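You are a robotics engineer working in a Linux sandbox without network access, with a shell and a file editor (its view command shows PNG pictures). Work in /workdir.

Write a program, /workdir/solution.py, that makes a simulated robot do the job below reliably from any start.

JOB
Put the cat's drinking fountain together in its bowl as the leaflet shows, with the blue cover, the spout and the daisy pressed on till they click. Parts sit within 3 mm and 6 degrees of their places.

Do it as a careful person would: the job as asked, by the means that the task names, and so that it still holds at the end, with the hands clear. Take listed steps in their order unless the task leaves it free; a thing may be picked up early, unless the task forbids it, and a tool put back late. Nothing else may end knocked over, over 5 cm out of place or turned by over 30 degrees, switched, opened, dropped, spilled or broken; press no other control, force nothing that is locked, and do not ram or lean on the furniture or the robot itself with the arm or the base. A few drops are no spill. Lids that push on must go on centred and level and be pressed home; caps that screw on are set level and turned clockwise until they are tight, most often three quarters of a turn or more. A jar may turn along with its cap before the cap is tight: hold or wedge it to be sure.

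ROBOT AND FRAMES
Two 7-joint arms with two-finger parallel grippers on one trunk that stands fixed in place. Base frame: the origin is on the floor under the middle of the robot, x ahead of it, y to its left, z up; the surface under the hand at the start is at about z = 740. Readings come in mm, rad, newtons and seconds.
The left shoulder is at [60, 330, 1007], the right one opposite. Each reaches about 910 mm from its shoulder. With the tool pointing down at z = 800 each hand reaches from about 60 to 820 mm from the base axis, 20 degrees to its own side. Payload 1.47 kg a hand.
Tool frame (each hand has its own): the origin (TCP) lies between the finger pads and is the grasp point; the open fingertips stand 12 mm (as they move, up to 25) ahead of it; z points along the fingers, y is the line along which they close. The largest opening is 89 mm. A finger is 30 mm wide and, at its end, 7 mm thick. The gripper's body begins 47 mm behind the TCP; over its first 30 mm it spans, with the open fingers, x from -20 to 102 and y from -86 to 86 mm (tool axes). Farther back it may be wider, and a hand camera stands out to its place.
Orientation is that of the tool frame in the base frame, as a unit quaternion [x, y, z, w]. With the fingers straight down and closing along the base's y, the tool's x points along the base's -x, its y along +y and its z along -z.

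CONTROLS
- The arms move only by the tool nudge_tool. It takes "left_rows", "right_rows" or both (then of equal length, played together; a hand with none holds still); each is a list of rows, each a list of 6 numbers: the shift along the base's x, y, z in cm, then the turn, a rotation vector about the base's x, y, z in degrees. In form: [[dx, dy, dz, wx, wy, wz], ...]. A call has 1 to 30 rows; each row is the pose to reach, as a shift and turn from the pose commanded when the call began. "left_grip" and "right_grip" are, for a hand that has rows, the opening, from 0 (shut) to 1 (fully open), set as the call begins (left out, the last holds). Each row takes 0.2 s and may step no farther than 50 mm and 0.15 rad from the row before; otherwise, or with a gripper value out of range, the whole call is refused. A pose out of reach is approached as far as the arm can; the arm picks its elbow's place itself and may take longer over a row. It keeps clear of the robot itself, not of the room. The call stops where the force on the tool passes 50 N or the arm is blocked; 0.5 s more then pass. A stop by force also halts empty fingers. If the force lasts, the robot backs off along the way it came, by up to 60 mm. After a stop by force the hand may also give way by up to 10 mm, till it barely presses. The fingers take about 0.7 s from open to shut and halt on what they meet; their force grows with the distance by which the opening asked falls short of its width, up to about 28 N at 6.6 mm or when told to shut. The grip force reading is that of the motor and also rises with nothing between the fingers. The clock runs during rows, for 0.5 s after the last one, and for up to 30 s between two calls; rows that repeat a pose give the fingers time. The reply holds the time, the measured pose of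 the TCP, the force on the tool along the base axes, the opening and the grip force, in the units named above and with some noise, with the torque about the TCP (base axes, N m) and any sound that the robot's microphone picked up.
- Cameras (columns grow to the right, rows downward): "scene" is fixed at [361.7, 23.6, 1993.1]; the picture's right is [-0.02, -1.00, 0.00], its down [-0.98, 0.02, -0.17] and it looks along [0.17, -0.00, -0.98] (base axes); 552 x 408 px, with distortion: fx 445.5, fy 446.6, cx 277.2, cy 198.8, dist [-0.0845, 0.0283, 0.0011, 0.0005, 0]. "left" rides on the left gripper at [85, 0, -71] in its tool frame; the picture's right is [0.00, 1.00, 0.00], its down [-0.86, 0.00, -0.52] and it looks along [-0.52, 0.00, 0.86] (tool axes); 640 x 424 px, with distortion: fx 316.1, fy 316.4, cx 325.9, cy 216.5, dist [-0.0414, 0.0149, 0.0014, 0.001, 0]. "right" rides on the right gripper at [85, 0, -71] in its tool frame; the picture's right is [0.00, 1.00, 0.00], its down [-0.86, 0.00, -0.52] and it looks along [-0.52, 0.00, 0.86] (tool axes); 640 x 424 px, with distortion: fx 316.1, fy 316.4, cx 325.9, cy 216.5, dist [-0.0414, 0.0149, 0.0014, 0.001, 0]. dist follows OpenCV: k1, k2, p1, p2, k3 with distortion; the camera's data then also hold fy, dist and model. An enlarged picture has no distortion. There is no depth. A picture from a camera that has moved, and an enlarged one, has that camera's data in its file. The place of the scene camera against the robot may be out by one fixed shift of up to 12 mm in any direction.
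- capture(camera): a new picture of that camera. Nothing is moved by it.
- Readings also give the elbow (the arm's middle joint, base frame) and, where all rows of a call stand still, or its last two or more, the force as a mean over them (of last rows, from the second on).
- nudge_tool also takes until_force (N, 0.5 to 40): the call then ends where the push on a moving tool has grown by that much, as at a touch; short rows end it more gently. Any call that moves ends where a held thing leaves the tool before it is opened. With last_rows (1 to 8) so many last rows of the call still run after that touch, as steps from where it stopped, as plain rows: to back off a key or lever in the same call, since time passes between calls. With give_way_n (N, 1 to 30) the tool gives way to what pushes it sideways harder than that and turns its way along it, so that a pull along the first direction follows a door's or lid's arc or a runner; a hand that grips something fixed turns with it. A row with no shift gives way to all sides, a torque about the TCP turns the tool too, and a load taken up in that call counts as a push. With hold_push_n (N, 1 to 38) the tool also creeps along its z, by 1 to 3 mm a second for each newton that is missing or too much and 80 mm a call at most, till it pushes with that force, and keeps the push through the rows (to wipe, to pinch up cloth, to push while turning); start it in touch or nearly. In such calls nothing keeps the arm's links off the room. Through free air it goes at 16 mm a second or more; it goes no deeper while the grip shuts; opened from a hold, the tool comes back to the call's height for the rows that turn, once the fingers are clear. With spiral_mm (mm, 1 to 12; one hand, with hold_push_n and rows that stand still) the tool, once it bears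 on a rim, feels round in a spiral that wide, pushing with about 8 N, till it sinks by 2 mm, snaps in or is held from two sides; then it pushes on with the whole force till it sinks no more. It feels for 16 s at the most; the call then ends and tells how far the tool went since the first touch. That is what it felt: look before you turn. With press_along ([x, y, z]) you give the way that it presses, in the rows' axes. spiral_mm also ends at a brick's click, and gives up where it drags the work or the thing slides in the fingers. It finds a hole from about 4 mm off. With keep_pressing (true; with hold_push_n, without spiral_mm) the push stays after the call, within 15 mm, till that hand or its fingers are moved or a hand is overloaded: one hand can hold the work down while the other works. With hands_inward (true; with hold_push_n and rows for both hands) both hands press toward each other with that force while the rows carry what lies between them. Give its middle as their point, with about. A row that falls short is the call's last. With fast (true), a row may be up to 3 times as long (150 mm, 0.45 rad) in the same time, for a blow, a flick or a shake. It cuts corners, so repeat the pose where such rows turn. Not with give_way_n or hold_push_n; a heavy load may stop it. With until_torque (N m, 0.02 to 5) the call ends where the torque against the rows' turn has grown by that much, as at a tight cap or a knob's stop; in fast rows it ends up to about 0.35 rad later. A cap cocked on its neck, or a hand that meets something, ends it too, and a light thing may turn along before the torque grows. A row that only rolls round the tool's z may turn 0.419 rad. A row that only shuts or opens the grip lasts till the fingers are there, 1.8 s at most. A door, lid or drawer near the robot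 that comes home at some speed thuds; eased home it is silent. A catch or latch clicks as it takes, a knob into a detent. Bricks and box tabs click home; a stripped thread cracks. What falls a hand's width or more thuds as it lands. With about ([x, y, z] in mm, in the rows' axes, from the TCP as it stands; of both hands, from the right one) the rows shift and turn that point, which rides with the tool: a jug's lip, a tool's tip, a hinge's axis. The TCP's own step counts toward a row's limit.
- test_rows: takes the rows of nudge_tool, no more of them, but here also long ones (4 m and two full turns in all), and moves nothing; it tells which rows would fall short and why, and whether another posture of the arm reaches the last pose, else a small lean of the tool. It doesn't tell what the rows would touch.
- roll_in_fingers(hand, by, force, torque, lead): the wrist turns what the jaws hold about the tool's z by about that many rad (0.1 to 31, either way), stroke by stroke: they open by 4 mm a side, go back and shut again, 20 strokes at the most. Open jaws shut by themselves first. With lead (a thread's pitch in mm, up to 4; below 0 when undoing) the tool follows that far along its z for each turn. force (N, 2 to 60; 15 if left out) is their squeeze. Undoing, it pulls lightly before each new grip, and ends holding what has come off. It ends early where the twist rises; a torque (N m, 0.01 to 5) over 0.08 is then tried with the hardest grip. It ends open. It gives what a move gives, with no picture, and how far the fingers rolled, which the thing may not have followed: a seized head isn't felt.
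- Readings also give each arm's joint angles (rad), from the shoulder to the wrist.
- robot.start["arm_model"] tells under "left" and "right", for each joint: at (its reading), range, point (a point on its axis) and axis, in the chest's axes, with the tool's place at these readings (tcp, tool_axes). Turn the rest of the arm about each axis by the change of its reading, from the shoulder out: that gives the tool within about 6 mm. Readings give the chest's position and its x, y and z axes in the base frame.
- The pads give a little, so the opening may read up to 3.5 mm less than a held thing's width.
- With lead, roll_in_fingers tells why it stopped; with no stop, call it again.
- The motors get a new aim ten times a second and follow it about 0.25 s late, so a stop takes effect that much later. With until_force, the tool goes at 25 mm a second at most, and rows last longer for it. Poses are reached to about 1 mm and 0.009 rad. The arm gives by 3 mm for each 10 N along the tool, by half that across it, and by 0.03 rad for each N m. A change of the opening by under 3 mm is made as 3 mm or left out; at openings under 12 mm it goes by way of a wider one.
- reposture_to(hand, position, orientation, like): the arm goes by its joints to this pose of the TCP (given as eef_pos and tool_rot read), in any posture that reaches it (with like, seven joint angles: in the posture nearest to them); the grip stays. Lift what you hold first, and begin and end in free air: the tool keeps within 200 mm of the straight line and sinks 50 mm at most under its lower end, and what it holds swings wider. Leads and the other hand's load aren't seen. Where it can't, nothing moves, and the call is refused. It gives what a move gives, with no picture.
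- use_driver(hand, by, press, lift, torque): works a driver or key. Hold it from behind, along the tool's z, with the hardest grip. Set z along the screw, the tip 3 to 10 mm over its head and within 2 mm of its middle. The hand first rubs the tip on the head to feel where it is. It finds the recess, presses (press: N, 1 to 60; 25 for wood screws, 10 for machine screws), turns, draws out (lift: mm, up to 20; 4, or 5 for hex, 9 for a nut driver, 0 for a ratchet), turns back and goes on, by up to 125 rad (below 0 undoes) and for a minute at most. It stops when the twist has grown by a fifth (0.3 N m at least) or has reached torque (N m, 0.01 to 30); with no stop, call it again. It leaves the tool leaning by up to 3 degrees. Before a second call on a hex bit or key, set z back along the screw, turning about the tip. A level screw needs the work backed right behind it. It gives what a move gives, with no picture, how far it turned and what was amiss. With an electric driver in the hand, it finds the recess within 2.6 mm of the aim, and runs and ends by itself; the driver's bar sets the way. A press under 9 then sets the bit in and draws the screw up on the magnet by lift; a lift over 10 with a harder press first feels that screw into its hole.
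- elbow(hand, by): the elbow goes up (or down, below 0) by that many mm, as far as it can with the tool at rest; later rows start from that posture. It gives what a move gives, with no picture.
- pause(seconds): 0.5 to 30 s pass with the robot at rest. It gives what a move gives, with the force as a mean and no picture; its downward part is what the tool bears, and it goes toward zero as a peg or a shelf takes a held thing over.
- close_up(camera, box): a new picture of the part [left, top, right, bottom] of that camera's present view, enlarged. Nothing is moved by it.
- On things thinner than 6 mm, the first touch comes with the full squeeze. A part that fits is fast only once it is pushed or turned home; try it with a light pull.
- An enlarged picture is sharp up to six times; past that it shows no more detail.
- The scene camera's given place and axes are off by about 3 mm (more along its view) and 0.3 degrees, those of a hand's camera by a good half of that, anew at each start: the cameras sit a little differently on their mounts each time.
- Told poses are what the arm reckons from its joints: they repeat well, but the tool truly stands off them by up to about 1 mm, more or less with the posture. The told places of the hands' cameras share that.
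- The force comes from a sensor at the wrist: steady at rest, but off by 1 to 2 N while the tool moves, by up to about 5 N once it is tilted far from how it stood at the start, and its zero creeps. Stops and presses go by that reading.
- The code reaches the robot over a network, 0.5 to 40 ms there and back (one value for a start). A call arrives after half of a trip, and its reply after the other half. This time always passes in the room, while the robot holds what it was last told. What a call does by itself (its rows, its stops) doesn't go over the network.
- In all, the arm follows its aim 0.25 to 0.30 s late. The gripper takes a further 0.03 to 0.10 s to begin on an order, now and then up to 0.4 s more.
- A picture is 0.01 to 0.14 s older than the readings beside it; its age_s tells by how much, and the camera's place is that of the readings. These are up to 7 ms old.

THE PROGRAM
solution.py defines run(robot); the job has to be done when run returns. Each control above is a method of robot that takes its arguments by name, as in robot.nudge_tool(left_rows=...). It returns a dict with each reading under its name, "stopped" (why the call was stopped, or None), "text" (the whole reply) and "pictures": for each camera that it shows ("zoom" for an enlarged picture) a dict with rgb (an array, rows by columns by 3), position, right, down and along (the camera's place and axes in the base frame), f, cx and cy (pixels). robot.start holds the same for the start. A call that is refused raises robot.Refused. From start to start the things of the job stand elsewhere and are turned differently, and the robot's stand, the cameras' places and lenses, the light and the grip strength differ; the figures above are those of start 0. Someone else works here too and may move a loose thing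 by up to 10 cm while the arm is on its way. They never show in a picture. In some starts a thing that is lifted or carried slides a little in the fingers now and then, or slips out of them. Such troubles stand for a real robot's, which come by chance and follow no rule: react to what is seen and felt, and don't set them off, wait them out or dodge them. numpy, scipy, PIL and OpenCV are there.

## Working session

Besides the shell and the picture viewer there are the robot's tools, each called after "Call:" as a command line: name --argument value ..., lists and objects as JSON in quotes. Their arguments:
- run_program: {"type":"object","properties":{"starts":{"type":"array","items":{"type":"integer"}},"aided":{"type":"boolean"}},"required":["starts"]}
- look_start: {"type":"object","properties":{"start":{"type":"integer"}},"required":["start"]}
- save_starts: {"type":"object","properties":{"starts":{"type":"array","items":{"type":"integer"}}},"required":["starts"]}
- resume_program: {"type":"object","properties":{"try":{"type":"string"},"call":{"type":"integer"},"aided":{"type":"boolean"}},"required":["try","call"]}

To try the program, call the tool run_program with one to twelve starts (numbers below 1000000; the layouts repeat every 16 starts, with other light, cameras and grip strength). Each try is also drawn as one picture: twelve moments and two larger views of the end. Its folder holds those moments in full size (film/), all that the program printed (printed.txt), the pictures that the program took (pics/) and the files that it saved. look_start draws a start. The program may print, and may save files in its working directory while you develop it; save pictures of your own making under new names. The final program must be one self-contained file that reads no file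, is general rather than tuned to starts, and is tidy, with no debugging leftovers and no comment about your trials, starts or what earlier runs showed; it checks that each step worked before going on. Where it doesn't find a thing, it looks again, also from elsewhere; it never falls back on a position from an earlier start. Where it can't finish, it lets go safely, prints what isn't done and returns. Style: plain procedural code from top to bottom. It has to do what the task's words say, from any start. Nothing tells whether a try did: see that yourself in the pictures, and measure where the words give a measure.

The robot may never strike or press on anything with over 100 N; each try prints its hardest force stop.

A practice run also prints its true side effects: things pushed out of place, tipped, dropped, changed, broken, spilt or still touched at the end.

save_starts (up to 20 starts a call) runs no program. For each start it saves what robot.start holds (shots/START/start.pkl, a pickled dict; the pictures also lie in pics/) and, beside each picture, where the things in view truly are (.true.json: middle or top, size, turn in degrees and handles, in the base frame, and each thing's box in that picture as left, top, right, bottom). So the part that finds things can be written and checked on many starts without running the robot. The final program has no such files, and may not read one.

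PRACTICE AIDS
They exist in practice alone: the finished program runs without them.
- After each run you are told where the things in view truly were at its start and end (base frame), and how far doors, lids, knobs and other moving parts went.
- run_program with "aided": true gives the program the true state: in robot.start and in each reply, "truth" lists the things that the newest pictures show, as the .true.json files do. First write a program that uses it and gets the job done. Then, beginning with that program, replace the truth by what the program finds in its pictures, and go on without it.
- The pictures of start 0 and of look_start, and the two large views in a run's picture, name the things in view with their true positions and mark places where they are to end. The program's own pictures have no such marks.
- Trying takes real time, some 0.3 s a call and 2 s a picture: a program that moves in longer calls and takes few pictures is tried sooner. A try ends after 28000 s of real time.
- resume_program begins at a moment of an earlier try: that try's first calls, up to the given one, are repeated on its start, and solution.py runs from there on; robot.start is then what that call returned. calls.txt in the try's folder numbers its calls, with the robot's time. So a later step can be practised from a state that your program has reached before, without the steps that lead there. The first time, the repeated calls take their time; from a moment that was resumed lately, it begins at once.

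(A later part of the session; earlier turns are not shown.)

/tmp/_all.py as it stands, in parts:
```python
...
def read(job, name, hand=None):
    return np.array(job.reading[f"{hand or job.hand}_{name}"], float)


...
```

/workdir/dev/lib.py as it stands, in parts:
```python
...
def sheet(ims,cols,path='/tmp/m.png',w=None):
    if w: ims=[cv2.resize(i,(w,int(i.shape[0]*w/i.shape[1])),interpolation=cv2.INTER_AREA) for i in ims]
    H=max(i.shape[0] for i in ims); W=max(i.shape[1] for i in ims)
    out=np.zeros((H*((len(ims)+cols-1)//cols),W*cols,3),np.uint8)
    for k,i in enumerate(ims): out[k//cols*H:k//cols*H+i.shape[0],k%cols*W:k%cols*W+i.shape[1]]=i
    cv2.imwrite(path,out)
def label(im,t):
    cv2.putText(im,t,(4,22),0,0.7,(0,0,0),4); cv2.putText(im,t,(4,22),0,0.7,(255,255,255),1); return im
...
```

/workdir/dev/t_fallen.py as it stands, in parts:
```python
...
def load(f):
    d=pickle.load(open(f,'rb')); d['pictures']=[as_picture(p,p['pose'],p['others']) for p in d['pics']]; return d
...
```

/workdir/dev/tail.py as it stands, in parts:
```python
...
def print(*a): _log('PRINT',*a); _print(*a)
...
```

Call:
save_starts --starts '[3018,3019,3020,3021,3022,3023,3024,3025,3026,3027,3028,3029,3030,3031,3032,3033,3034,3035,3036,3037]'

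```text
shots/3018: start.pkl, pics/000_scene.true.json, pics/000_right.true.json, pics/000_left.true.json
shots/3019: start.pkl, pics/000_scene.true.json, pics/000_right.true.json, pics/000_left.true.json
shots/3020: start.pkl, pics/000_scene.true.json, pics/000_right.true.json, pics/000_left.true.json
shots/3021: start.pkl, pics/000_scene.true.json, pics/000_right.true.json, pics/000_left.true.json
shots/3022: start.pkl, pics/000_scene.true.json, pics/000_right.true.json, pics/000_left.true.json
shots/3023: start.pkl, pics/000_scene.true.json, pics/000_right.true.json, pics/000_left.true.json
shots/3024: start.pkl, pics/000_scene.true.json, pics/000_right.true.json, pics/000_left.true.json
shots/3025: start.pkl, pics/000_scene.true.json, pics/000_right.true.json, pics/000_left.true.json
shots/3026: start.pkl, pics/000_scene.true.json, pics/000_right.true.json, pics/000_left.true.json
shots/3027: start.pkl, pics/000_scene.true.json, pics/000_right.true.json, pics/000_left.true.json
shots/3028: start.pkl, pics/000_scene.true.json, pics/000_right.true.json, pics/000_left.true.json
shots/3029: start.pkl, pics/000_scene.true.json, pics/000_right.true.json, pics/000_left.true.json
shots/3030: start.pkl, pics/000_scene.true.json, pics/000_right.true.json, pics/000_left.true.json
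shots/3031: start.pkl, pics/000_scene.true.json, pics/000_right.true.json, pics/000_left.true.json
shots/3032: start.pkl, pics/000_scene.true.json, pics/000_right.true.json, pics/000_left.true.json
shots/3033: start.pkl, pics/000_scene.true.json, pics/000_right.true.json, pics/000_left.true.json
shots/3034: start.pkl, pics/000_scene.true.json, pics/000_right.true.json, pics/000_left.true.json
shots/3035: start.pkl, pics/000_scene.true.json, pics/000_right.true.json, pics/000_left.true.json
shots/3036: start.pkl, pics/000_scene.true.json, pics/000_right.true.json, pics/000_left.true.json
shots/3037: start.pkl, pics/000_scene.true.json, pics/000_right.true.json, pics/000_left.true.json
```

Call:
save_starts --starts '[3038,3039,3040,3041,3042,3043,3044,3045,3046,3047,3048,3049,3050,3051,3052,3053,3054,3055,3056,3057]'

```text
shots/3038: start.pkl, pics/000_scene.true.json, pics/000_right.true.json, pics/000_left.true.json
shots/3039: start.pkl, pics/000_scene.true.json, pics/000_right.true.json, pics/000_left.true.json
shots/3040: start.pkl, pics/000_scene.true.json, pics/000_right.true.json, pics/000_left.true.json
shots/3041: start.pkl, pics/000_scene.true.json, pics/000_right.true.json, pics/000_left.true.json
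shots/3042: start.pkl, pics/000_scene.true.json, pics/000_right.true.json, pics/000_left.true.json
shots/3043: start.pkl, pics/000_scene.true.json, pics/000_right.true.json, pics/000_left.true.json
shots/3044: start.pkl, pics/000_scene.true.json, pics/000_right.true.json, pics/000_left.true.json
shots/3045: start.pkl, pics/000_scene.true.json, pics/000_right.true.json, pics/000_left.true.json
shots/3046: start.pkl, pics/000_scene.true.json, pics/000_right.true.json, pics/000_left.true.json
shots/3047: start.pkl, pics/000_scene.true.json, pics/000_right.true.json, pics/000_left.true.json
shots/3048: start.pkl, pics/000_scene.true.json, pics/000_right.true.json, pics/000_left.true.json
shots/3049: start.pkl, pics/000_scene.true.json, pics/000_right.true.json, pics/000_left.true.json
shots/3050: start.pkl, pics/000_scene.true.json, pics/000_right.true.json, pics/000_left.true.json
shots/3051: start.pkl, pics/000_scene.true.json, pics/000_right.true.json, pics/000_left.true.json
shots/3052: start.pkl, pics/000_scene.true.json, pics/000_right.true.json, pics/000_left.true.json
shots/3053: start.pkl, pics/000_scene.true.json, pics/000_right.true.json, pics/000_left.true.json
shots/3054: start.pkl, pics/000_scene.true.json, pics/000_right.true.json, pics/000_left.true.json
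shots/3055: start.pkl, pics/000_scene.true.json, pics/000_right.true.json, pics/000_left.true.json
shots/3056: start.pkl, pics/000_scene.true.json, pics/000_right.true.json, pics/000_left.true.json
shots/3057: start.pkl, pics/000_scene.true.json, pics/000_right.true.json, pics/000_left.true.json
```

```bash
cd /workdir; cat > dev/cams.py <<'E'
import glob,json,numpy as np
np.set_printoptions(precision=2,suppress=True,linewidth=200)
seen={}
for f in glob.glob('/workdir/shots/*/pics/000_scene.json')+glob.glob('/workdir/runs/*/pics/000_scene.json'):
    n=f.split('/')[3]; n=int(n.split('start')[-1]); seen[n]=json.load(open(f))
for n,j in sorted(seen.items(),key=lambda t:t[1]['along'][2]):
    print(n,np.round(j['position']).astype(int),np.array(j['along']),'tilt %.0f'%np.degrees(np.arccos(-j['along'][2])),'f %.0f'%j['f'],np.array(j['right']))
E
python3 dev/cams.py | awk '{print}' | tail -60; python3 dev/cams.py | wc -l
```

```text
3040 [ 185   68 2307] [ 0.26 -0.04 -0.96] tilt 15 f 508 [-0.14 -0.99  0.  ]
3015 [ 391 -251 1938] [ 0.16  0.21 -0.96] tilt 15 f 440 [ 0.79 -0.61  0.  ]
3019 [ 286 -109 1980] [ 0.26  0.08 -0.96] tilt 16 f 453 [ 0.29 -0.96  0.  ]
3044 [ 139  165 2306] [ 0.27 -0.04 -0.96] tilt 16 f 508 [-0.15 -0.99  0.  ]
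3014 [ 390  174 1949] [ 0.2  -0.18 -0.96] tilt 16 f 426 [-0.67 -0.74  0.  ]
3055 [ 329 -274 1942] [ 0.19  0.19 -0.96] tilt 16 f 418 [ 0.71 -0.71  0.  ]
3034 [ 372 -210 1903] [ 0.15  0.24 -0.96] tilt 16 f 420 [ 0.85 -0.53  0.  ]
104 [ 207   80 2232] [ 0.27 -0.06 -0.96] tilt 16 f 508 [-0.23 -0.97  0.  ]
55 [ 152   64 2261] [ 0.28 -0.05 -0.96] tilt 16 f 508 [-0.16 -0.99  0.  ]
3043 [ 201 -239 2248] [ 0.27  0.08 -0.96] tilt 16 f 508 [ 0.29 -0.96  0.  ]
3032 [ 361  180 1883] [ 0.21 -0.19 -0.96] tilt 16 f 364 [-0.68 -0.73  0.  ]
100 [  89   -7 2290] [ 0.28  0.04 -0.96] tilt 16 f 508 [ 0.15 -0.99  0.  ]
3051 [ 405 -281 1973] [ 0.21  0.19 -0.96] tilt 16 f 471 [ 0.67 -0.74  0.  ]
3039 [ 366  210 1933] [ 0.22 -0.18 -0.96] tilt 17 f 398 [-0.64 -0.77  0.  ]
102 [ 390  216 1940] [ 0.17 -0.23 -0.96] tilt 17 f 396 [-0.81 -0.59  0.  ]
3016 [ 279  244 2219] [ 0.22 -0.19 -0.96] tilt 17 f 498 [-0.67 -0.75  0.  ]
4 [ 336 -241 1938] [ 0.2   0.21 -0.96] tilt 17 f 392 [ 0.74 -0.68  0.  ]
19 [ 324  106 1892] [ 0.24 -0.18 -0.96] tilt 17 f 358 [-0.6 -0.8  0. ]
15 [ 324 -326 1929] [ 0.19  0.23 -0.95] tilt 17 f 425 [ 0.77 -0.64  0.  ]
42 [ 218 -155 2250] [ 0.25  0.16 -0.95] tilt 17 f 508 [ 0.54 -0.84  0.  ]
3000 [ 257 -280 2243] [ 0.26  0.15 -0.95] tilt 17 f 508 [ 0.51 -0.86  0.  ]
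113 [ 222  256 2242] [ 0.24 -0.18 -0.95] tilt 18 f 508 [-0.6 -0.8  0. ]
3013 [ 397 -203 1943] [ 0.16  0.26 -0.95] tilt 18 f 453 [ 0.85 -0.53  0.  ]
3050 [ 291  -89 1914] [ 0.26  0.16 -0.95] tilt 18 f 443 [ 0.54 -0.84  0.  ]
3047 [ 302 -204 1930] [ 0.25  0.18 -0.95] tilt 18 f 420 [ 0.59 -0.81  0.  ]
3005 [ 210 -354 2255] [ 0.26  0.17 -0.95] tilt 18 f 508 [ 0.55 -0.84  0.  ]
7 [ 390 -324 1920] [ 0.16  0.27 -0.95] tilt 18 f 452 [ 0.85 -0.52  0.  ]
3023 [ 282  244 1904] [ 0.26 -0.18 -0.95] tilt 18 f 350 [-0.56 -0.83  0.  ]
31 [ 342 -389 1914] [ 0.17  0.27 -0.95] tilt 18 f 439 [ 0.85 -0.52  0.  ]
3026 [ 214  -95 1884] [ 0.32 -0.03 -0.95] tilt 19 f 459 [-0.09 -1.    0.  ]
3035 [ 333 -289 1956] [ 0.26  0.2  -0.94] tilt 19 f 461 [ 0.6 -0.8  0. ]
110 [ 178 -271 2280] [ 0.27  0.19 -0.94] tilt 20 f 508 [ 0.58 -0.81  0.  ]
109 [ 343 -426 1897] [ 0.16  0.29 -0.94] tilt 20 f 451 [ 0.87 -0.48  0.  ]
3036 [  12  262 2262] [ 0.33 -0.08 -0.94] tilt 20 f 508 [-0.23 -0.97  0.  ]
115 [  83 -188 2212] [ 0.34  0.04 -0.94] tilt 20 f 508 [ 0.12 -0.99  0.  ]
3053 [ 300 -392 1899] [ 0.22  0.27 -0.94] tilt 20 f 441 [ 0.78 -0.63  0.  ]
3010 [ 178   13 1956] [ 0.34 -0.08 -0.94] tilt 21 f 486 [-0.23 -0.97  0.  ]
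2005 [ 104  370 2250] [ 0.32 -0.14 -0.94] tilt 21 f 508 [-0.39 -0.92  0.  ]
122 [ 269  504 2202] [ 0.22 -0.28 -0.94] tilt 21 f 495 [-0.78 -0.62  0.  ]
3021 [ 115 -132 1881] [ 0.36  0.01 -0.93] tilt 21 f 438 [ 0.01 -1.    0.  ]
3007 [ 279 -373 1904] [ 0.23  0.27 -0.93] tilt 21 f 420 [ 0.76 -0.65  0.  ]
3011 [ 243 -241 1893] [ 0.33  0.14 -0.93] tilt 21 f 424 [ 0.38 -0.92  0.  ]
10 [ 226 -120 1893] [ 0.31  0.19 -0.93] tilt 21 f 443 [ 0.52 -0.86  0.  ]
3038 [ 173 -110 1934] [ 0.35  0.11 -0.93] tilt 21 f 447 [ 0.31 -0.95  0.  ]
6 [ 144 -112 1897] [ 0.36  0.04 -0.93] tilt 21 f 463 [ 0.12 -0.99  0.  ]
3025 [ 184 -198 1884] [ 0.31  0.2  -0.93] tilt 21 f 424 [ 0.55 -0.83  0.  ]
3027 [ 122 -380 2204] [ 0.32  0.18 -0.93] tilt 22 f 508 [ 0.49 -0.87  0.  ]
3054 [ 219 -200 1935] [ 0.31  0.2  -0.93] tilt 22 f 417 [ 0.55 -0.84  0.  ]
3008 [ 185 -129 1933] [ 0.36  0.12 -0.93] tilt 22 f 440 [ 0.31 -0.95  0.  ]
3028 [ -52   77 2241] [ 0.38  0.02 -0.93] tilt 22 f 508 [ 0.04 -1.    0.  ]
3052 [  71  399 2256] [ 0.33 -0.2  -0.93] tilt 22 f 508 [-0.51 -0.86  0.  ]
3 [ 206 -307 1870] [ 0.34  0.19 -0.92] tilt 23 f 415 [ 0.48 -0.88  0.  ]
2004 [ 229  334 1942] [ 0.26 -0.28 -0.92] tilt 23 f 434 [-0.73 -0.68  0.  ]
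3046 [  -6    3 2216] [ 0.39 -0.01 -0.92] tilt 23 f 508 [-0.02 -1.    0.  ]
3057 [ 153 -193 1873] [ 0.34  0.2  -0.92] tilt 23 f 429 [ 0.51 -0.86  0.  ]
14 [ 153 -188 1915] [ 0.37  0.19 -0.91] tilt 25 f 424 [ 0.46 -0.89  0.  ]
2001 [-110 1002 2236] [ 0.35 -0.55 -0.75] tilt 41 f 508 [-0.84 -0.54  0.  ]
3006 [ 254  796 1589] [ 0.27 -0.68 -0.69] tilt 47 f 407 [-0.93 -0.37  0.  ]
3056 [ 291  889 1447] [ 0.24 -0.77 -0.59] tilt 54 f 417 [-0.95 -0.3   0.  ]
2002 [  13 1039 1364] [ 0.42 -0.82 -0.39] tilt 67 f 508 [-0.89 -0.46  0.  ]
103
```

```bash
cd /workdir; python3 - <<'E'
exec(open('dev/lib.py').read())
ims=[]
for n in (2001,3006,3056,2002):
    ims.append(label(cv2.resize(cv2.imread(f'shots/{n}/pics/000_scene.png'),None,fx=1.4,fy=1.4,interpolation=cv2.INTER_CUBIC),str(n)))
sheet(ims,2)
ims=[]
for n in (2001,3006,3056,2002):
    for c in ('left','right'):
        ims.append(label(cv2.imread(f'shots/{n}/pics/000_{c}.png'),f'{n} {c}'))
sheet(ims,2,'/tmp/m2.png',w=560)
E
ls shots/3006/pics; cat shots/3006/pics/000_scene.true.json | head -c 1500; sed -n 1,60p runs/036_start2001/log.txt | cut -c1-220
```

```text
000_left.json
000_left.png
000_left.true.json
000_right.json
000_right.png
000_right.true.json
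000_scene.json
000_scene.png
000_scene.true.json
{"time_s": 0.0, "things": [{"name": "cordless pump motor", "centre": [721.0, 191.0, 756.0], "size": [50.0, 40.0, 33.0], "yaw": 133.0, "tilt": 0, "foot_top_z": [740.0, 773.0], "box": [195, 225, 214, 247]}, {"name": "pump rotor", "centre": [620.0, 253.0, 753.0], "size": [20.0, 18.0, 26.0], "yaw": -6.0, "tilt": 0, "foot_top_z": [740.0, 766.0], "box": [223, 258, 231, 269]}, {"name": "foam ring", "centre": [462.0, -23.0, 749.0], "size": [58.0, 58.0, 18.0], "yaw": 12.0, "tilt": 0, "foot_top_z": [740.0, 758.0], "box": [308, 201, 328, 219]}, {"name": "filter tray", "centre": [774.0, 388.0, 753.0], "size": [171.0, 171.0, 26.0], "yaw": 160.0, "tilt": 0, "foot_top_z": [740.0, 766.0], "box": [110, 256, 183, 321]}, {"name": "carbon filter", "centre": [418.0, 310.0, 752.0], "size": [78.0, 161.0, 24.0], "yaw": 55.0, "tilt": 0, "foot_top_z": [740.0, 764.0], "box": [274, 277, 328, 332]}, {"name": "carbon filter", "centre": [479.0, -270.0, 752.0], "size": [78.0, 161.0, 24.0], "yaw": 69.0, "tilt": 0, "foot_top_z": [740.0, 764.0], "box": [330, 151, 358, 171]}, {"name": "drinking dish", "centre": [742.0, -375.0, 748.0], "size": [192.0, 192.0, 16.0], "yaw": 20.0, "tilt": 0, "foot_top_z": [740.0, 756.0], "box": [248, 113, 298, 145]}, {"name": "rotor cover", "centre": [500.0, 106.0, 753.0], "size": [30.0, 30.0, 27.0], "yaw": -66.0, "tilt": 0, "foot_top_z": [740.0, 767.0], "box": [285, 232, 296, 244]}, {"name": "riser spout", "centre": [687.0, -134.0, 779.0], "size": [19.0, 19.0, 78.0], "yaw": -119.0    6 calibrate left [ 85.7   0.4 -69.9] #1 q 1.00 n 260 
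   16 calibrate right [ 86.5   1.  -70.2] #2 q 1.00 n 260 
   16 PART bowl call 9 real 12
   21 survey 12s bowl[639.  -5.] moto[443. -18.] roto[580. 203.] cove[824. -78.] foam[ 474. -134.] spou[762. -58.] tray[741. 304.] firs[ 516. -369.] dish[ 762. -357.] dais[716. 158.]
   33   measure bowl #3 q 0.88 n 501  [630.5  -0.1 739.7] yaw 90.0 lean 0.0 moved [-8.7  5.3 -0.3] | true d [ 0.5 -0.1] z 740.0 yaw -90.0 tilt 0
   33 PART motor call 19 real 31
   33  plan 0.4s motor left final grip 0 w 50 66 [434.7 -12.3 776. ] beta 9 tilt 0 far 432 -> [630.  -0. 748.]
   38   measure motor #4 q 0.88 n 382  [434.6 -12.3 739.9] yaw 56.3 lean 0.0 moved [-0.1  0.  -0.1] | true d [-0.3 -0.3] z 740.0 yaw -124.0 tilt 0
   38  plan 0.4s motor left final grip 0 w 50 66 [434.7 -12.3 775.9] beta 9 tilt 0 far 432 -> [630.  -0. 748.]
   44   measure motor #5 q 0.70 n 374  [434.8 -12.9 740. ] yaw 56.2 lean 0.0 moved [ 0.2 -0.6 -0. ] | true d [-0.2 -0.9] z 740.0 yaw -124.0 tilt 0
   51  took motor gap 50.0 in hand [ 0.2 -0.  35.9]
   57   held #6 q 0.69 n 314 #7 q 0.70 n 315 #8 q 0.69 n 315  moved [-0.4 -0.1 -0. ] [ 0.1 -0.5  0.1] gap 50.0 | true d [ 0.8 -0.3] z 845.0 yaw -124.0 tilt 0
   62   held #9 q 0.67 n 315 #10 q 0.66 n 302 #11 q 0.66 n 302  moved [-0.2 -0.1 -0. ] [ 0.2 -0.2 -0.1] gap 50.0 | true d [0.2 0.5] z 845.0 yaw -90.0 tilt 1
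   63   measure bowl #12 q 0.91 n 455  [630.5   0.5 739.7] yaw 90.0 lean 0.1 moved [-0.   0.6 -0.3] | true d [0.6 0.5] z 740.0 yaw -90.0 tilt 0
   70   held #13 q 0.68 n 314 #14 q 0.72 n 314 #15 q 0.68 n 314  moved [ 0.5  0.1 -0. ] [-0.2  0.6  0.1] gap 50.0 | true d [0.7 0.5] z 763.0 yaw -90.0 tilt 1
   71   measure bowl #16 q 0.57 n 121 #17 q 0.50 n 119 #18 q 0.50 n 119  [630.    0.5 740.1] yaw 89.7 lean 0.0 moved [-0.4 -0.   0.1] | true d [0.  0.5] z 740.0 yaw -90.0 tilt 0
   74    reply [629.8, 1.0, 783.7] F [0.2, 0.3, 0.4] gap 50.0 touch; the commanded pose now lies on the ro []
   79   lowered to -0.2 off [-0.2  0.4] F [0.2 0.3 0.4]
   79   eased True -0.2
   86   measure bowl #19 q 0.73 n 327  [630.6   0.3 739.6] yaw 91.0 lean 0.1 moved [ 0.6 -0.2 -0.4] | true d [0.6 0.2] z 740.0 yaw -90.0 tilt 0
   88   measure motor #20 q 0.81 n 382  [629.6   0.7 748. ] yaw 89.7 lean 0.3 moved [-0.9  0.4 -0. ] | true d [ 0.7 -0.3] z 748.0 yaw -90.0 tilt 0
   88 PART rotor call 56 real 78
   88  plan 0.7s rotor left final grip 0 w 18.3 34 [571.  207.8 779.3] beta 20 tilt 0 far 450 -> [630.   1. 762.]
   92   measure rotor #21 q 0.98 n 186  [569.8 207.3 740. ] yaw 7.1 lean 0.0 moved [-1.2 -0.5 -0. ] | true d [-0.2  0.3] z 740.0 yaw -173.0 tilt 0
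   92  plan 0.6s rotor left final grip 0 w 18.3 34 [569.8 207.3 779.3] beta 21 tilt 0 far 449 -> [630.   1. 762.]
   99   measure rotor #22 q 0.95 n 192  [569.7 207.3 740. ] yaw 6.4 lean 0.0 moved [-0.1 -0.  -0. ] | true d [-0.3  0.3] z 740.0 yaw -173.0 tilt 0
  108  took rotor gap 18.4 in hand [-0.2  0.  39.2]
  114   held #23 q 0.81 n 148 #24 q 1.00 n 148 #25 q 0.81 n 148  moved [-0.3  0.1 -0.1] [-0.  -0.  -0.3] gap 18.4 | true d [-0.6  0.3] z 848.0 yaw -173.0 tilt 0
  118   held #26 q 0.99 n 149 #27 q 0.98 n 148 #28 q 0.99 n 149  moved [ 0.2 -0.2  0.1] [ 0.7  0.4 -0.1] gap 18.4 | true d [-0.5 -0.5] z 848.0 yaw 151.0 tilt 0
  120   measure motor #29 q 0.85 n 391  [629.3   0.1 748. ] yaw 89.8 lean 0.0 moved [-0.3 -0.5 -0. ] | true d [ 0.3 -0.9] z 748.0 yaw -90.0 tilt 0
  125   held #30 q 0.98 n 148 #31 q 0.98 n 148 #32 q 0.98 n 148  moved [-0.   0.2  0.1] [-0.6  0.   0. ] gap 18.4 | true d [-0.8 -0.2] z 788.0 yaw 151.0 tilt 1
  126   measure motor #33 q 0.92 n 226  [629.7   0.2 747.9] yaw 90.2 lean 0.0 moved [ 0.3  0.1 -0.1] | true d [ 0.7 -0.8] z 748.0 yaw -90.0 tilt 0
  129    reply [630.4, -0.2, 815.8] F [-0.4, 0.3, 0.1] gap 18.4 touch; the commanded pose now lies on the ro []
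  132   lowered to 14.6 off [ 0.5 -0.4] F [-0.4  0.3  0.1]
  132    reply [630.7, -0.9, 805.6] F [2.1, 1.0, 6.2] gap 18.4  ['the left tool went since the first touch: [0.2, -0.7, 0.0]']
  150   eased True 4.4
  158   measure motor #34 q 0.80 n 334  [630.8  -0.3 748. ] yaw 89.0 lean 0.0 moved [ 1.1 -0.5 -0. ] | true d [ 0.8 -0.3] z 748.0 yaw -91.0 tilt 0
  159   measure rotor #35 q 0.96 n 146  [630.6  -0.7 761.9] yaw -31.3 lean 0.4 moved [-0.2 -0.4 -0.1] | true d [-0.4 -0.8] z 762.0 yaw 149.0 tilt 0
  159 PART cover call 95 real 145
  159  plan 0.8s cover right final grip 0 w 29.6 46 [811.9 -72.3 771.3] beta -19 tilt 24 far 631 -> [631.  -0. 778.]
  173   measure bowl #36 q 0.80 n 396  [630.7   0.7 740.4] yaw 90.5 lean 0.1 moved [-1.   1.5  0.4] | true d [0.7 0.7] z 740.0 yaw -90.0 tilt 0
  176   measure cover #37 q 0.96 n 252  [814.9 -71.6 740. ] yaw 0.0 lean 0.0 moved [-0.9  0.8  0. ] | true d [0.8 0.4] z 740.0 yaw -102.0 tilt 0
  176  plan 0.8s cover right final grip 0 w 29.6 46 [811.1 -71.6 771.3] beta -19 tilt 24 far 631 -> [630.   1. 778.]
  184   measure cover #38 q 0.91 n 253  [814.7 -71.6 740.1] yaw 0.0 lean 0.0 moved [-0.2 -0.1  0.1] | true d [0.7 0.4] z 740.0 yaw -102.0 tilt 0
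  189  took cover gap 29.2 in hand [-9.3 -0.  30. ]
  195   held #39 q 0.96 n 249 #40 q 0.95 n 248 #41 q 0.96 n 248  moved [ 0.2  0.  -0.3] [0.  0.1 0. ] gap 29.2 | true d [-0.1  0.8] z 848.0 yaw -102.0 tilt 0
  200   held #42 q 0.96 n 249 #43 q 0.96 n 248 #44 q 0.96 n 248  moved [ 0.2 -0.  -0.2] [ 0. -0.  0.] gap 29.2 | true d [0.7 0.1] z 847.0 yaw -72.0 tilt 0
  201   measure motor #45 q 0.68 n 197  [630.8   1.6 748. ] yaw 89.6 lean 0.0 moved [1.1 0.5 0. ] | true d [0.8 1.6] z 748.0 yaw -91.0 tilt 0
  206   held #46 q 0.93 n 249 #47 q 0.92 n 248 #48 q 0.92 n 248  moved [ 0.2  0.  -0.2] [-0.  0. -0.] gap 29.2 | true d [0.7 0.1] z 795.0 yaw -71.0 tilt 0
  208   measure motor #49 q 0.88 n 117  [630.8   1.1 748.1] yaw 89.9 lean 0.0 moved [-0.  -0.6  0.1] | true d [0.8 1.1] z 748.0 yaw -91.0 tilt 0
  211    reply [626.9, -0.5, 810.5] F [-0.1, 0.6, 0.3] gap 29.2  touch; the commanded pose now lies on the r []
  215   lowered to 2.2 off [-0.5  0.4] F [-0.1  0.6  0.3]
  215   eased True 2.2
  224   measure motor #50 q 0.90 n 164  [630.5   1.4 748.1] yaw 89.3 lean 0.0 moved [-0.3  0.3  0.1] | true d [0.5 0.4] z 748.0 yaw -91.0 tilt 0
  225   measure cover #51 q 0.90 n 260  [629.9   1.1 778.7] yaw 30.7 lean 0.2 moved [-0.5 -0.4  0.7] | true d [-0.   0.1] z 779.0 yaw -71.0 tilt 0
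  226  press [629.9   1.1 818.3] beta -0 tilt 0 far 586
  226    reply [629.5, 1.0, 824.1] F [-0.2, 0.4, 0.0] gap 13.6  []
  229    reply [629.9, 1.2, 820.3] F [-0.5, 0.6, 0.5] gap 13.6  touch; the commanded pose now lies on the r []
  232    reply [629.2, 1.0, 820.2] F [-0.2, 0.9, 3.0] gap 13.6  []
  233    reply [629.6, 1.0, 820.0] F [-1.1, 0.8, 6.5] gap 13.6  []
```

View /tmp/m.png

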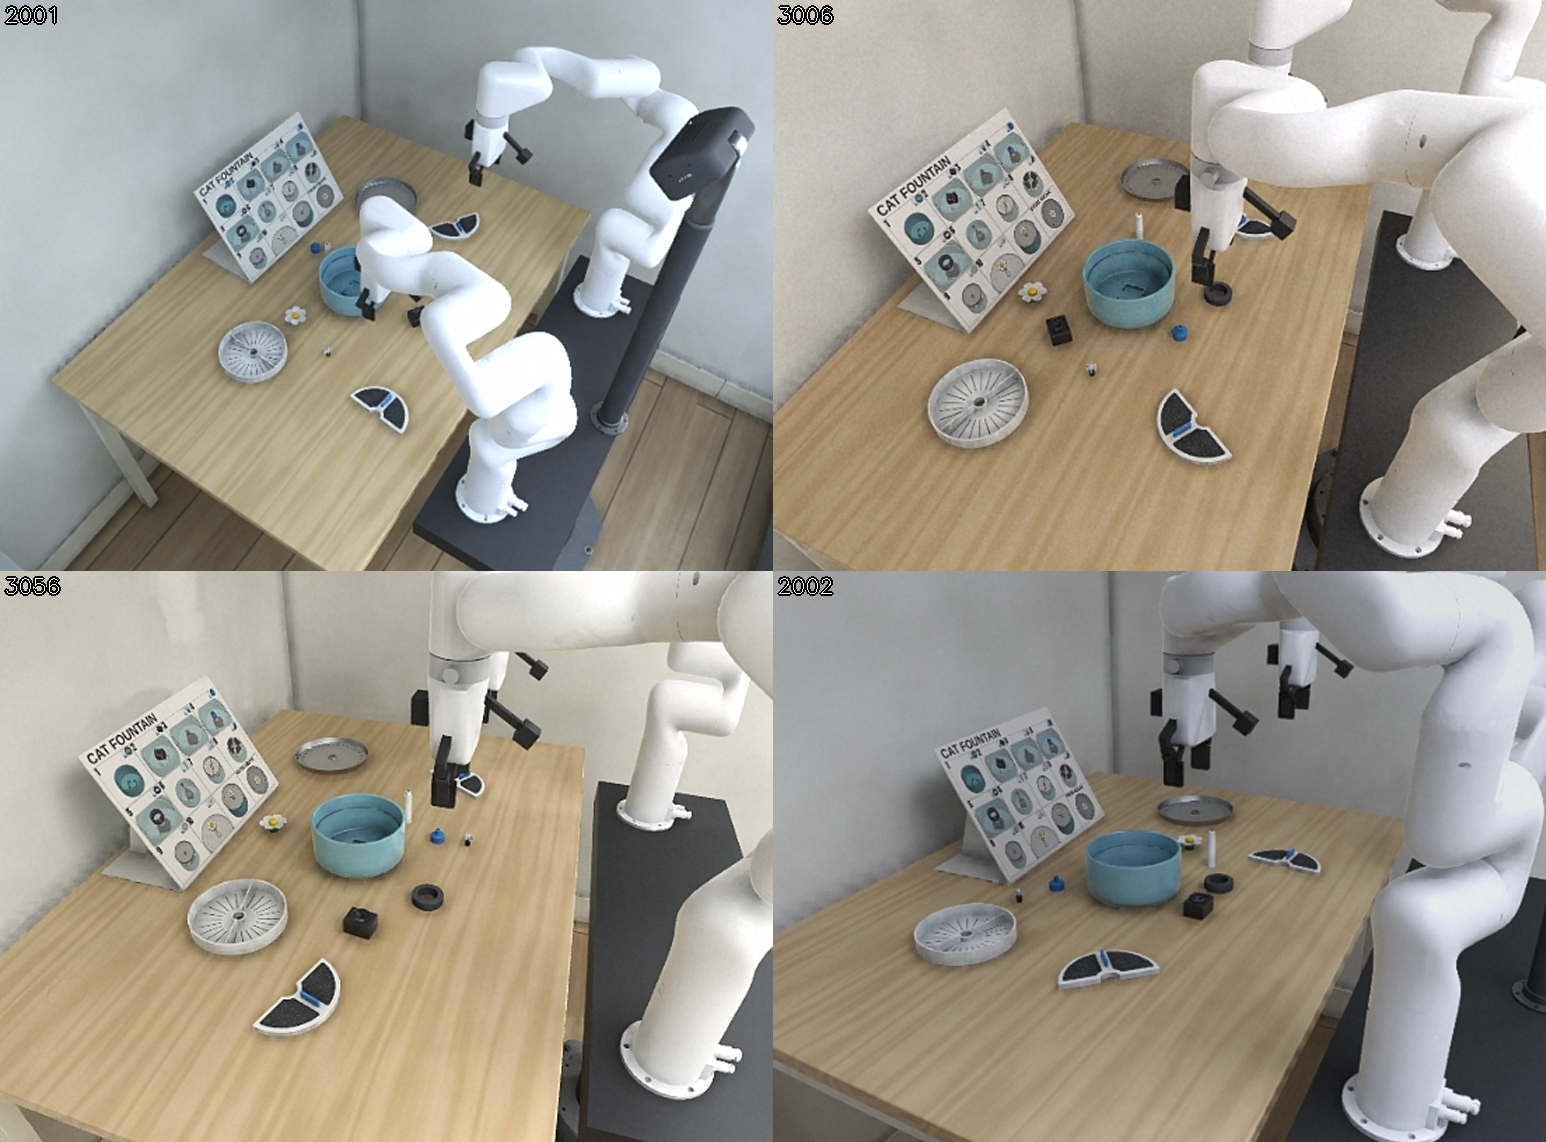

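View /tmp/m2.png

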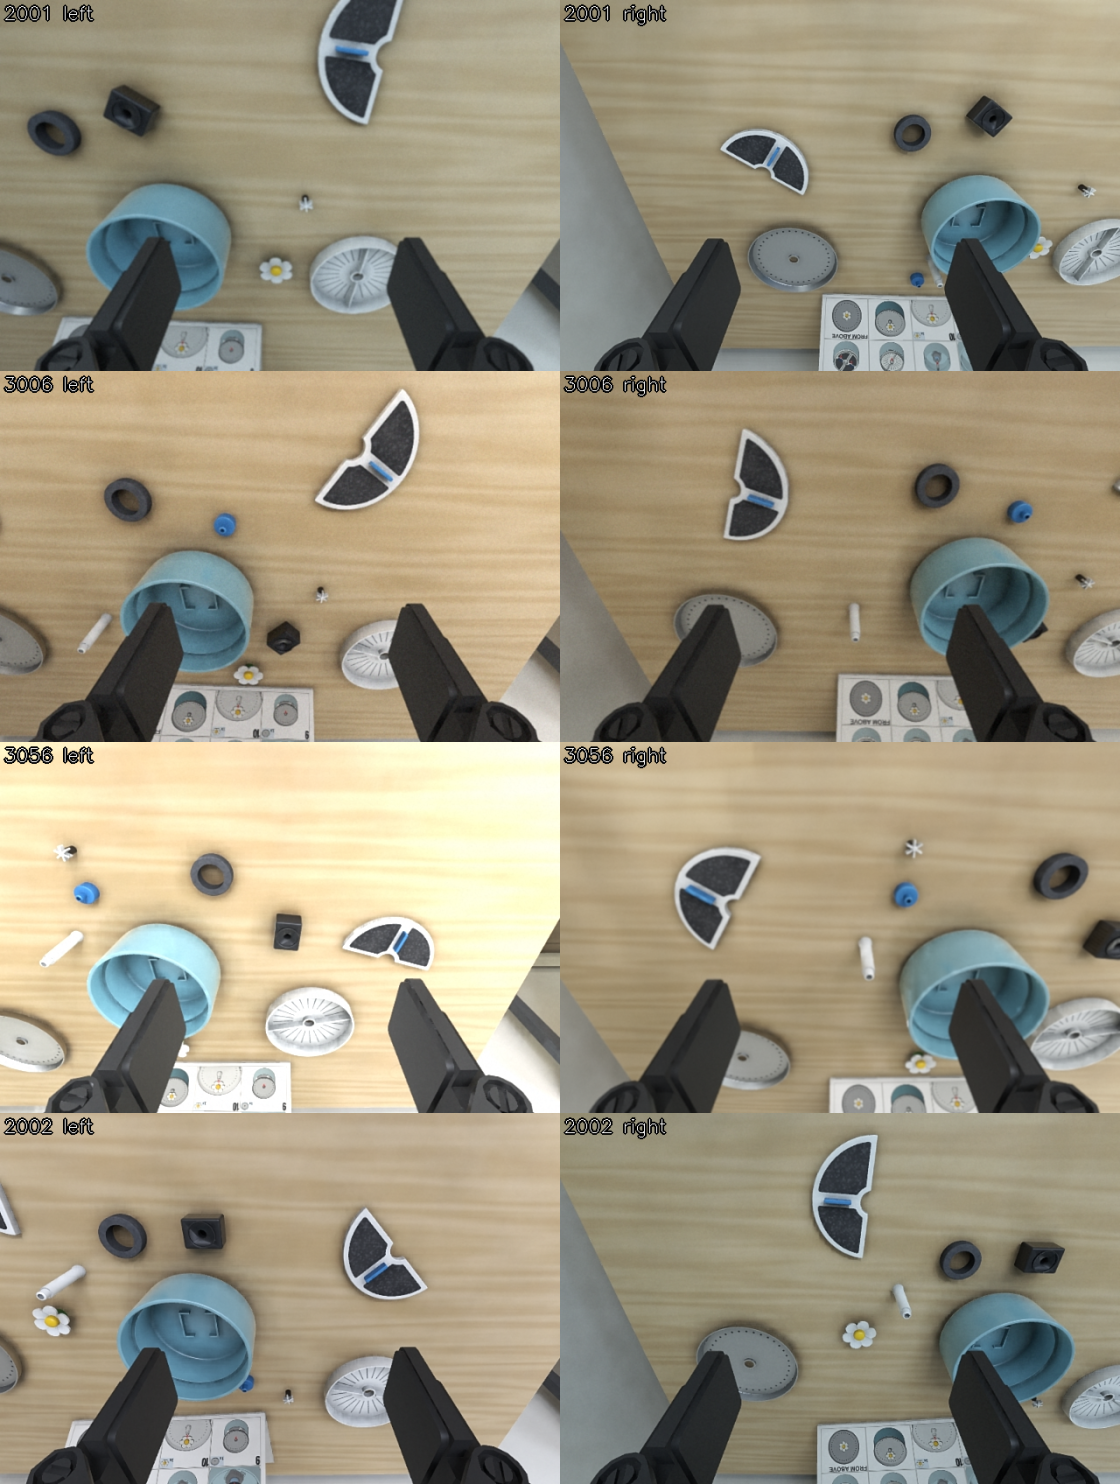

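```bash
cd /workdir; python3 - <<'E'
import glob,json,cv2,numpy as np
np.set_printoptions(precision=2,suppress=True,linewidth=200)
D={}
for f in glob.glob('shots/*/pics')+glob.glob('runs/*/pics'):
    n=int(f.split('/')[1].split('start')[-1])
    if glob.glob(f+'/000_left.png') and json.load(open(f+'/000_left.json'))['position'][2]>1000 and (n not in D or 'shots' in f): D[n]=f
rows=[]
for n,f in D.items():
    for c in ('scene','left','right'):
        im=cv2.imread(f'{f}/000_{c}.png')[:,:,::-1]; j=json.load(open(f'{f}/000_{c}.json'))
        if c=='scene':
            x,y=np.mgrid[350:850:10,-500:500:10]; P=np.c_[x.ravel(),y.ravel(),0*x.ravel()+740]-j['position']
            u=(P@j['right'])/(P@j['along'])*j['f']+j['cx']; v=(P@j['down'])/(P@j['along'])*j['f']+j['cy']
            px=im[np.clip(v,0,407).astype(int),np.clip(u,0,551).astype(int)]
        else: px=im[:250].reshape(-1,3)
        rows.append((n,c,np.median(px,0),(px[:,0]>252).mean(),j['f']))
for c in (('scene',),('left','right')):
    r=sorted([t for t in rows if t[1] in c],key=lambda t:t[2][1])
    print(c,len(r),'f',min(t[4] for t in r),max(t[4] for t in r))
    for t in r[:4]+r[-9:]: print('  ',t[:3],'%.2f'%t[3])
    r=sorted(r,key=lambda t:t[2][2]/t[2][0]); print('  b/r',[(t[0],t[1],round(t[2][2]/t[2][0],2)) for t in r[:2]+r[-5:]])
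for n in range(16):
    T=json.load(open(f'shots/{n}/pics/000_scene.true.json'))['things']
    print(n,[(t['name'],t['centre'],t['size'],t['yaw']) for t in T if 'leaf' in t['name'] or 'bowl' in t['name'] or 'card' in t['name']])
print({t['name'] for t in T})
E
grep -n "PRINT\|survey\|fallen\|END" runs/036_start2001/log.txt | cut -c1-250
```

```text
('scene',) 103 f 349.5 508.5
   (12, 'scene', array([125., 108.,  87.])) 0.00
   (3018, 'scene', array([122., 111.,  87.])) 0.00
   (100, 'scene', array([131., 111.,  90.])) 0.02
   (5, 'scene', array([126., 112.,  89.])) 0.00
   (3056, 'scene', array([171., 155., 121.])) 0.00
   (3030, 'scene', array([168., 156., 130.])) 0.00
   (2001, 'scene', array([165., 157., 132.])) 0.02
   (3049, 'scene', array([177., 159., 134.])) 0.03
   (3055, 'scene', array([174., 161., 129.])) 0.05
   (3046, 'scene', array([179., 161., 128.])) 0.10
   (3005, 'scene', array([180., 163., 133.])) 0.05
   (3031, 'scene', array([174., 165., 138.])) 0.01
   (120, 'scene', array([190., 165., 131.])) 0.02
  b/r [(3008, 'scene', np.float64(0.55)), (3009, 'scene', np.float64(0.62)), (15, 'scene', np.float64(0.82)), (3039, 'scene', np.float64(0.82)), (3012, 'scene', np.float64(0.82)), (3050, 'scene', np.float64(0.86)), (3047, 'scene', np.float64(0.92))]
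('left', 'right') 206 f 316.1 316.1
   (3013, 'left', array([152., 122.,  89.])) 0.00
   (3022, 'right', array([142., 124.,  94.])) 0.00
   (3051, 'right', array([146., 125.,  96.])) 0.00
   (3040, 'left', array([142., 125.,  99.])) 0.00
   (6, 'right', array([210., 189., 144.])) 0.01
   (122, 'left', array([212., 190., 157.])) 0.00
   (120, 'left', array([217., 191., 154.])) 0.00
   (3017, 'right', array([210., 193., 160.])) 0.09
   (3057, 'right', array([217., 193., 152.])) 0.00
   (3011, 'right', array([221., 193., 155.])) 0.02
   (3012, 'left', array([212., 202., 172.])) 0.00
   (3049, 'right', array([236., 210., 180.])) 0.15
   (3056, 'left', array([255., 238., 193.])) 0.76
  b/r [(3013, 'left', np.float64(0.59)), (5, 'right', np.float64(0.6)), (3012, 'left', np.float64(0.81)), (123, 'left', np.float64(0.82)), (3000, 'right', np.float64(0.83)), (3031, 'left', np.float64(0.84)), (102, 'right', np.float64(0.84))]
0 [('fountain bowl', [630.0, 0.0, 785.0], [184.0, 184.0, 90.0], -90.0)]
1 [('fountain bowl', [630.0, 0.0, 785.0], [184.0, 184.0, 90.0], -90.0)]
2 [('fountain bowl', [630.0, -50.0, 785.0], [184.0, 184.0, 90.0], -90.0)]
3 [('fountain bowl', [630.0, -100.0, 785.0], [184.0, 184.0, 90.0], -90.0)]
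4 [('fountain bowl', [630.0, 100.0, 785.0], [184.0, 184.0, 90.0], -90.0)]
5 [('fountain bowl', [630.0, 100.0, 785.0], [184.0, 184.0, 90.0], -90.0)]
6 [('fountain bowl', [630.0, -50.0, 785.0], [184.0, 184.0, 90.0], -90.0)]
7 [('fountain bowl', [630.0, 0.0, 785.0], [184.0, 184.0, 90.0], -90.0)]
8 [('fountain bowl', [680.0, -50.0, 785.0], [184.0, 184.0, 90.0], -90.0)]
9 [('fountain bowl', [630.0, 50.0, 785.0], [184.0, 184.0, 90.0], -90.0)]
10 [('fountain bowl', [630.0, 100.0, 785.0], [184.0, 184.0, 90.0], -90.0)]
11 [('fountain bowl', [630.0, 0.0, 785.0], [184.0, 184.0, 90.0], -90.0)]
12 [('fountain bowl', [630.0, 100.0, 785.0], [184.0, 184.0, 90.0], -90.0)]
13 [('fountain bowl', [630.0, -100.0, 785.0], [184.0, 184.0, 90.0], -90.0)]
14 [('fountain bowl', [630.0, 50.0, 785.0], [184.0, 184.0, 90.0], -90.0)]
15 [('fountain bowl', [630.0, 0.0, 785.0], [184.0, 184.0, 90.0], -90.0)]
{'foam ring', 'plastic daisy', 'cordless pump motor', 'drinking dish', 'pump rotor', 'riser spout', 'carbon filter', 'fountain bowl', 'filter tray', 'rotor cover'}
4:   21 survey 12s bowl[639.  -5.] moto[443. -18.] roto[580. 203.] cove[824. -78.] foam[ 474. -134.] spou[762. -58.] tray[741. 304.] firs[ 516. -369.] dish[ 762. -357.] dais[716. 158.]
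155:  545 survey 7s dish[ 753. -352.] dais[708. 163.]
156:  560   fallen 223s first filter round [630.2   0.6 800. ] #117 q 0.29 n 302 #118 q 0.29 n 327  [630.7  -0.9 813.4] yaw 101.4 lean 10.8 | true d [-11.3  82.3] z 803.0 yaw -88.0 tilt 0
157:  602   fallen 201s first filter round [420. -85. 755.] #119 q 0.06 n 316 #120 q 0.06 n 333  [535.3 -56.9 768.8] yaw 169.9 lean 18.1 | true d [-138.5   -4.9] z 803.0 yaw -88.0 tilt 0
158:  644   fallen 193s first filter round [420.  85. 755.] #121 q 0.20 n 297 #122 q 0.20 n 192  [457.5 181.2 802.8] yaw -169.8 lean 44.0 | true d [ 47.6 -72.7] z 740.0 yaw -97.0 tilt 0
159:  689   fallen 187s first filter round [ 420. -255.  755.] #123 q 0.08 n 376 #124 q 0.08 n 365  [ 402.5 -285.4  785.5] yaw 179.1 lean 34.1 | true d [-270.9 -243.6] z 803.0 yaw -88.0 tilt 0
160:  732   fallen 197s first filter round [420. 255. 755.] #125 q 0.96 n 349 #126 q 0.96 n 378  [373.7 295.4 740.6] yaw -97.4 lean 0.1 | true d [0.3 0.6] z 740.0 yaw -97.0 tilt 0
210:  997 PRINT Setback: the daisy sits askew.
245: 1086 PRINT The fountain is together.
246: 1086 END ['bowl', 'motor', 'rotor', 'cover', 'foam ring', 'spout', 'tray', 'first filter', 'second filter', 'dish', 'daisy'] 3 
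```

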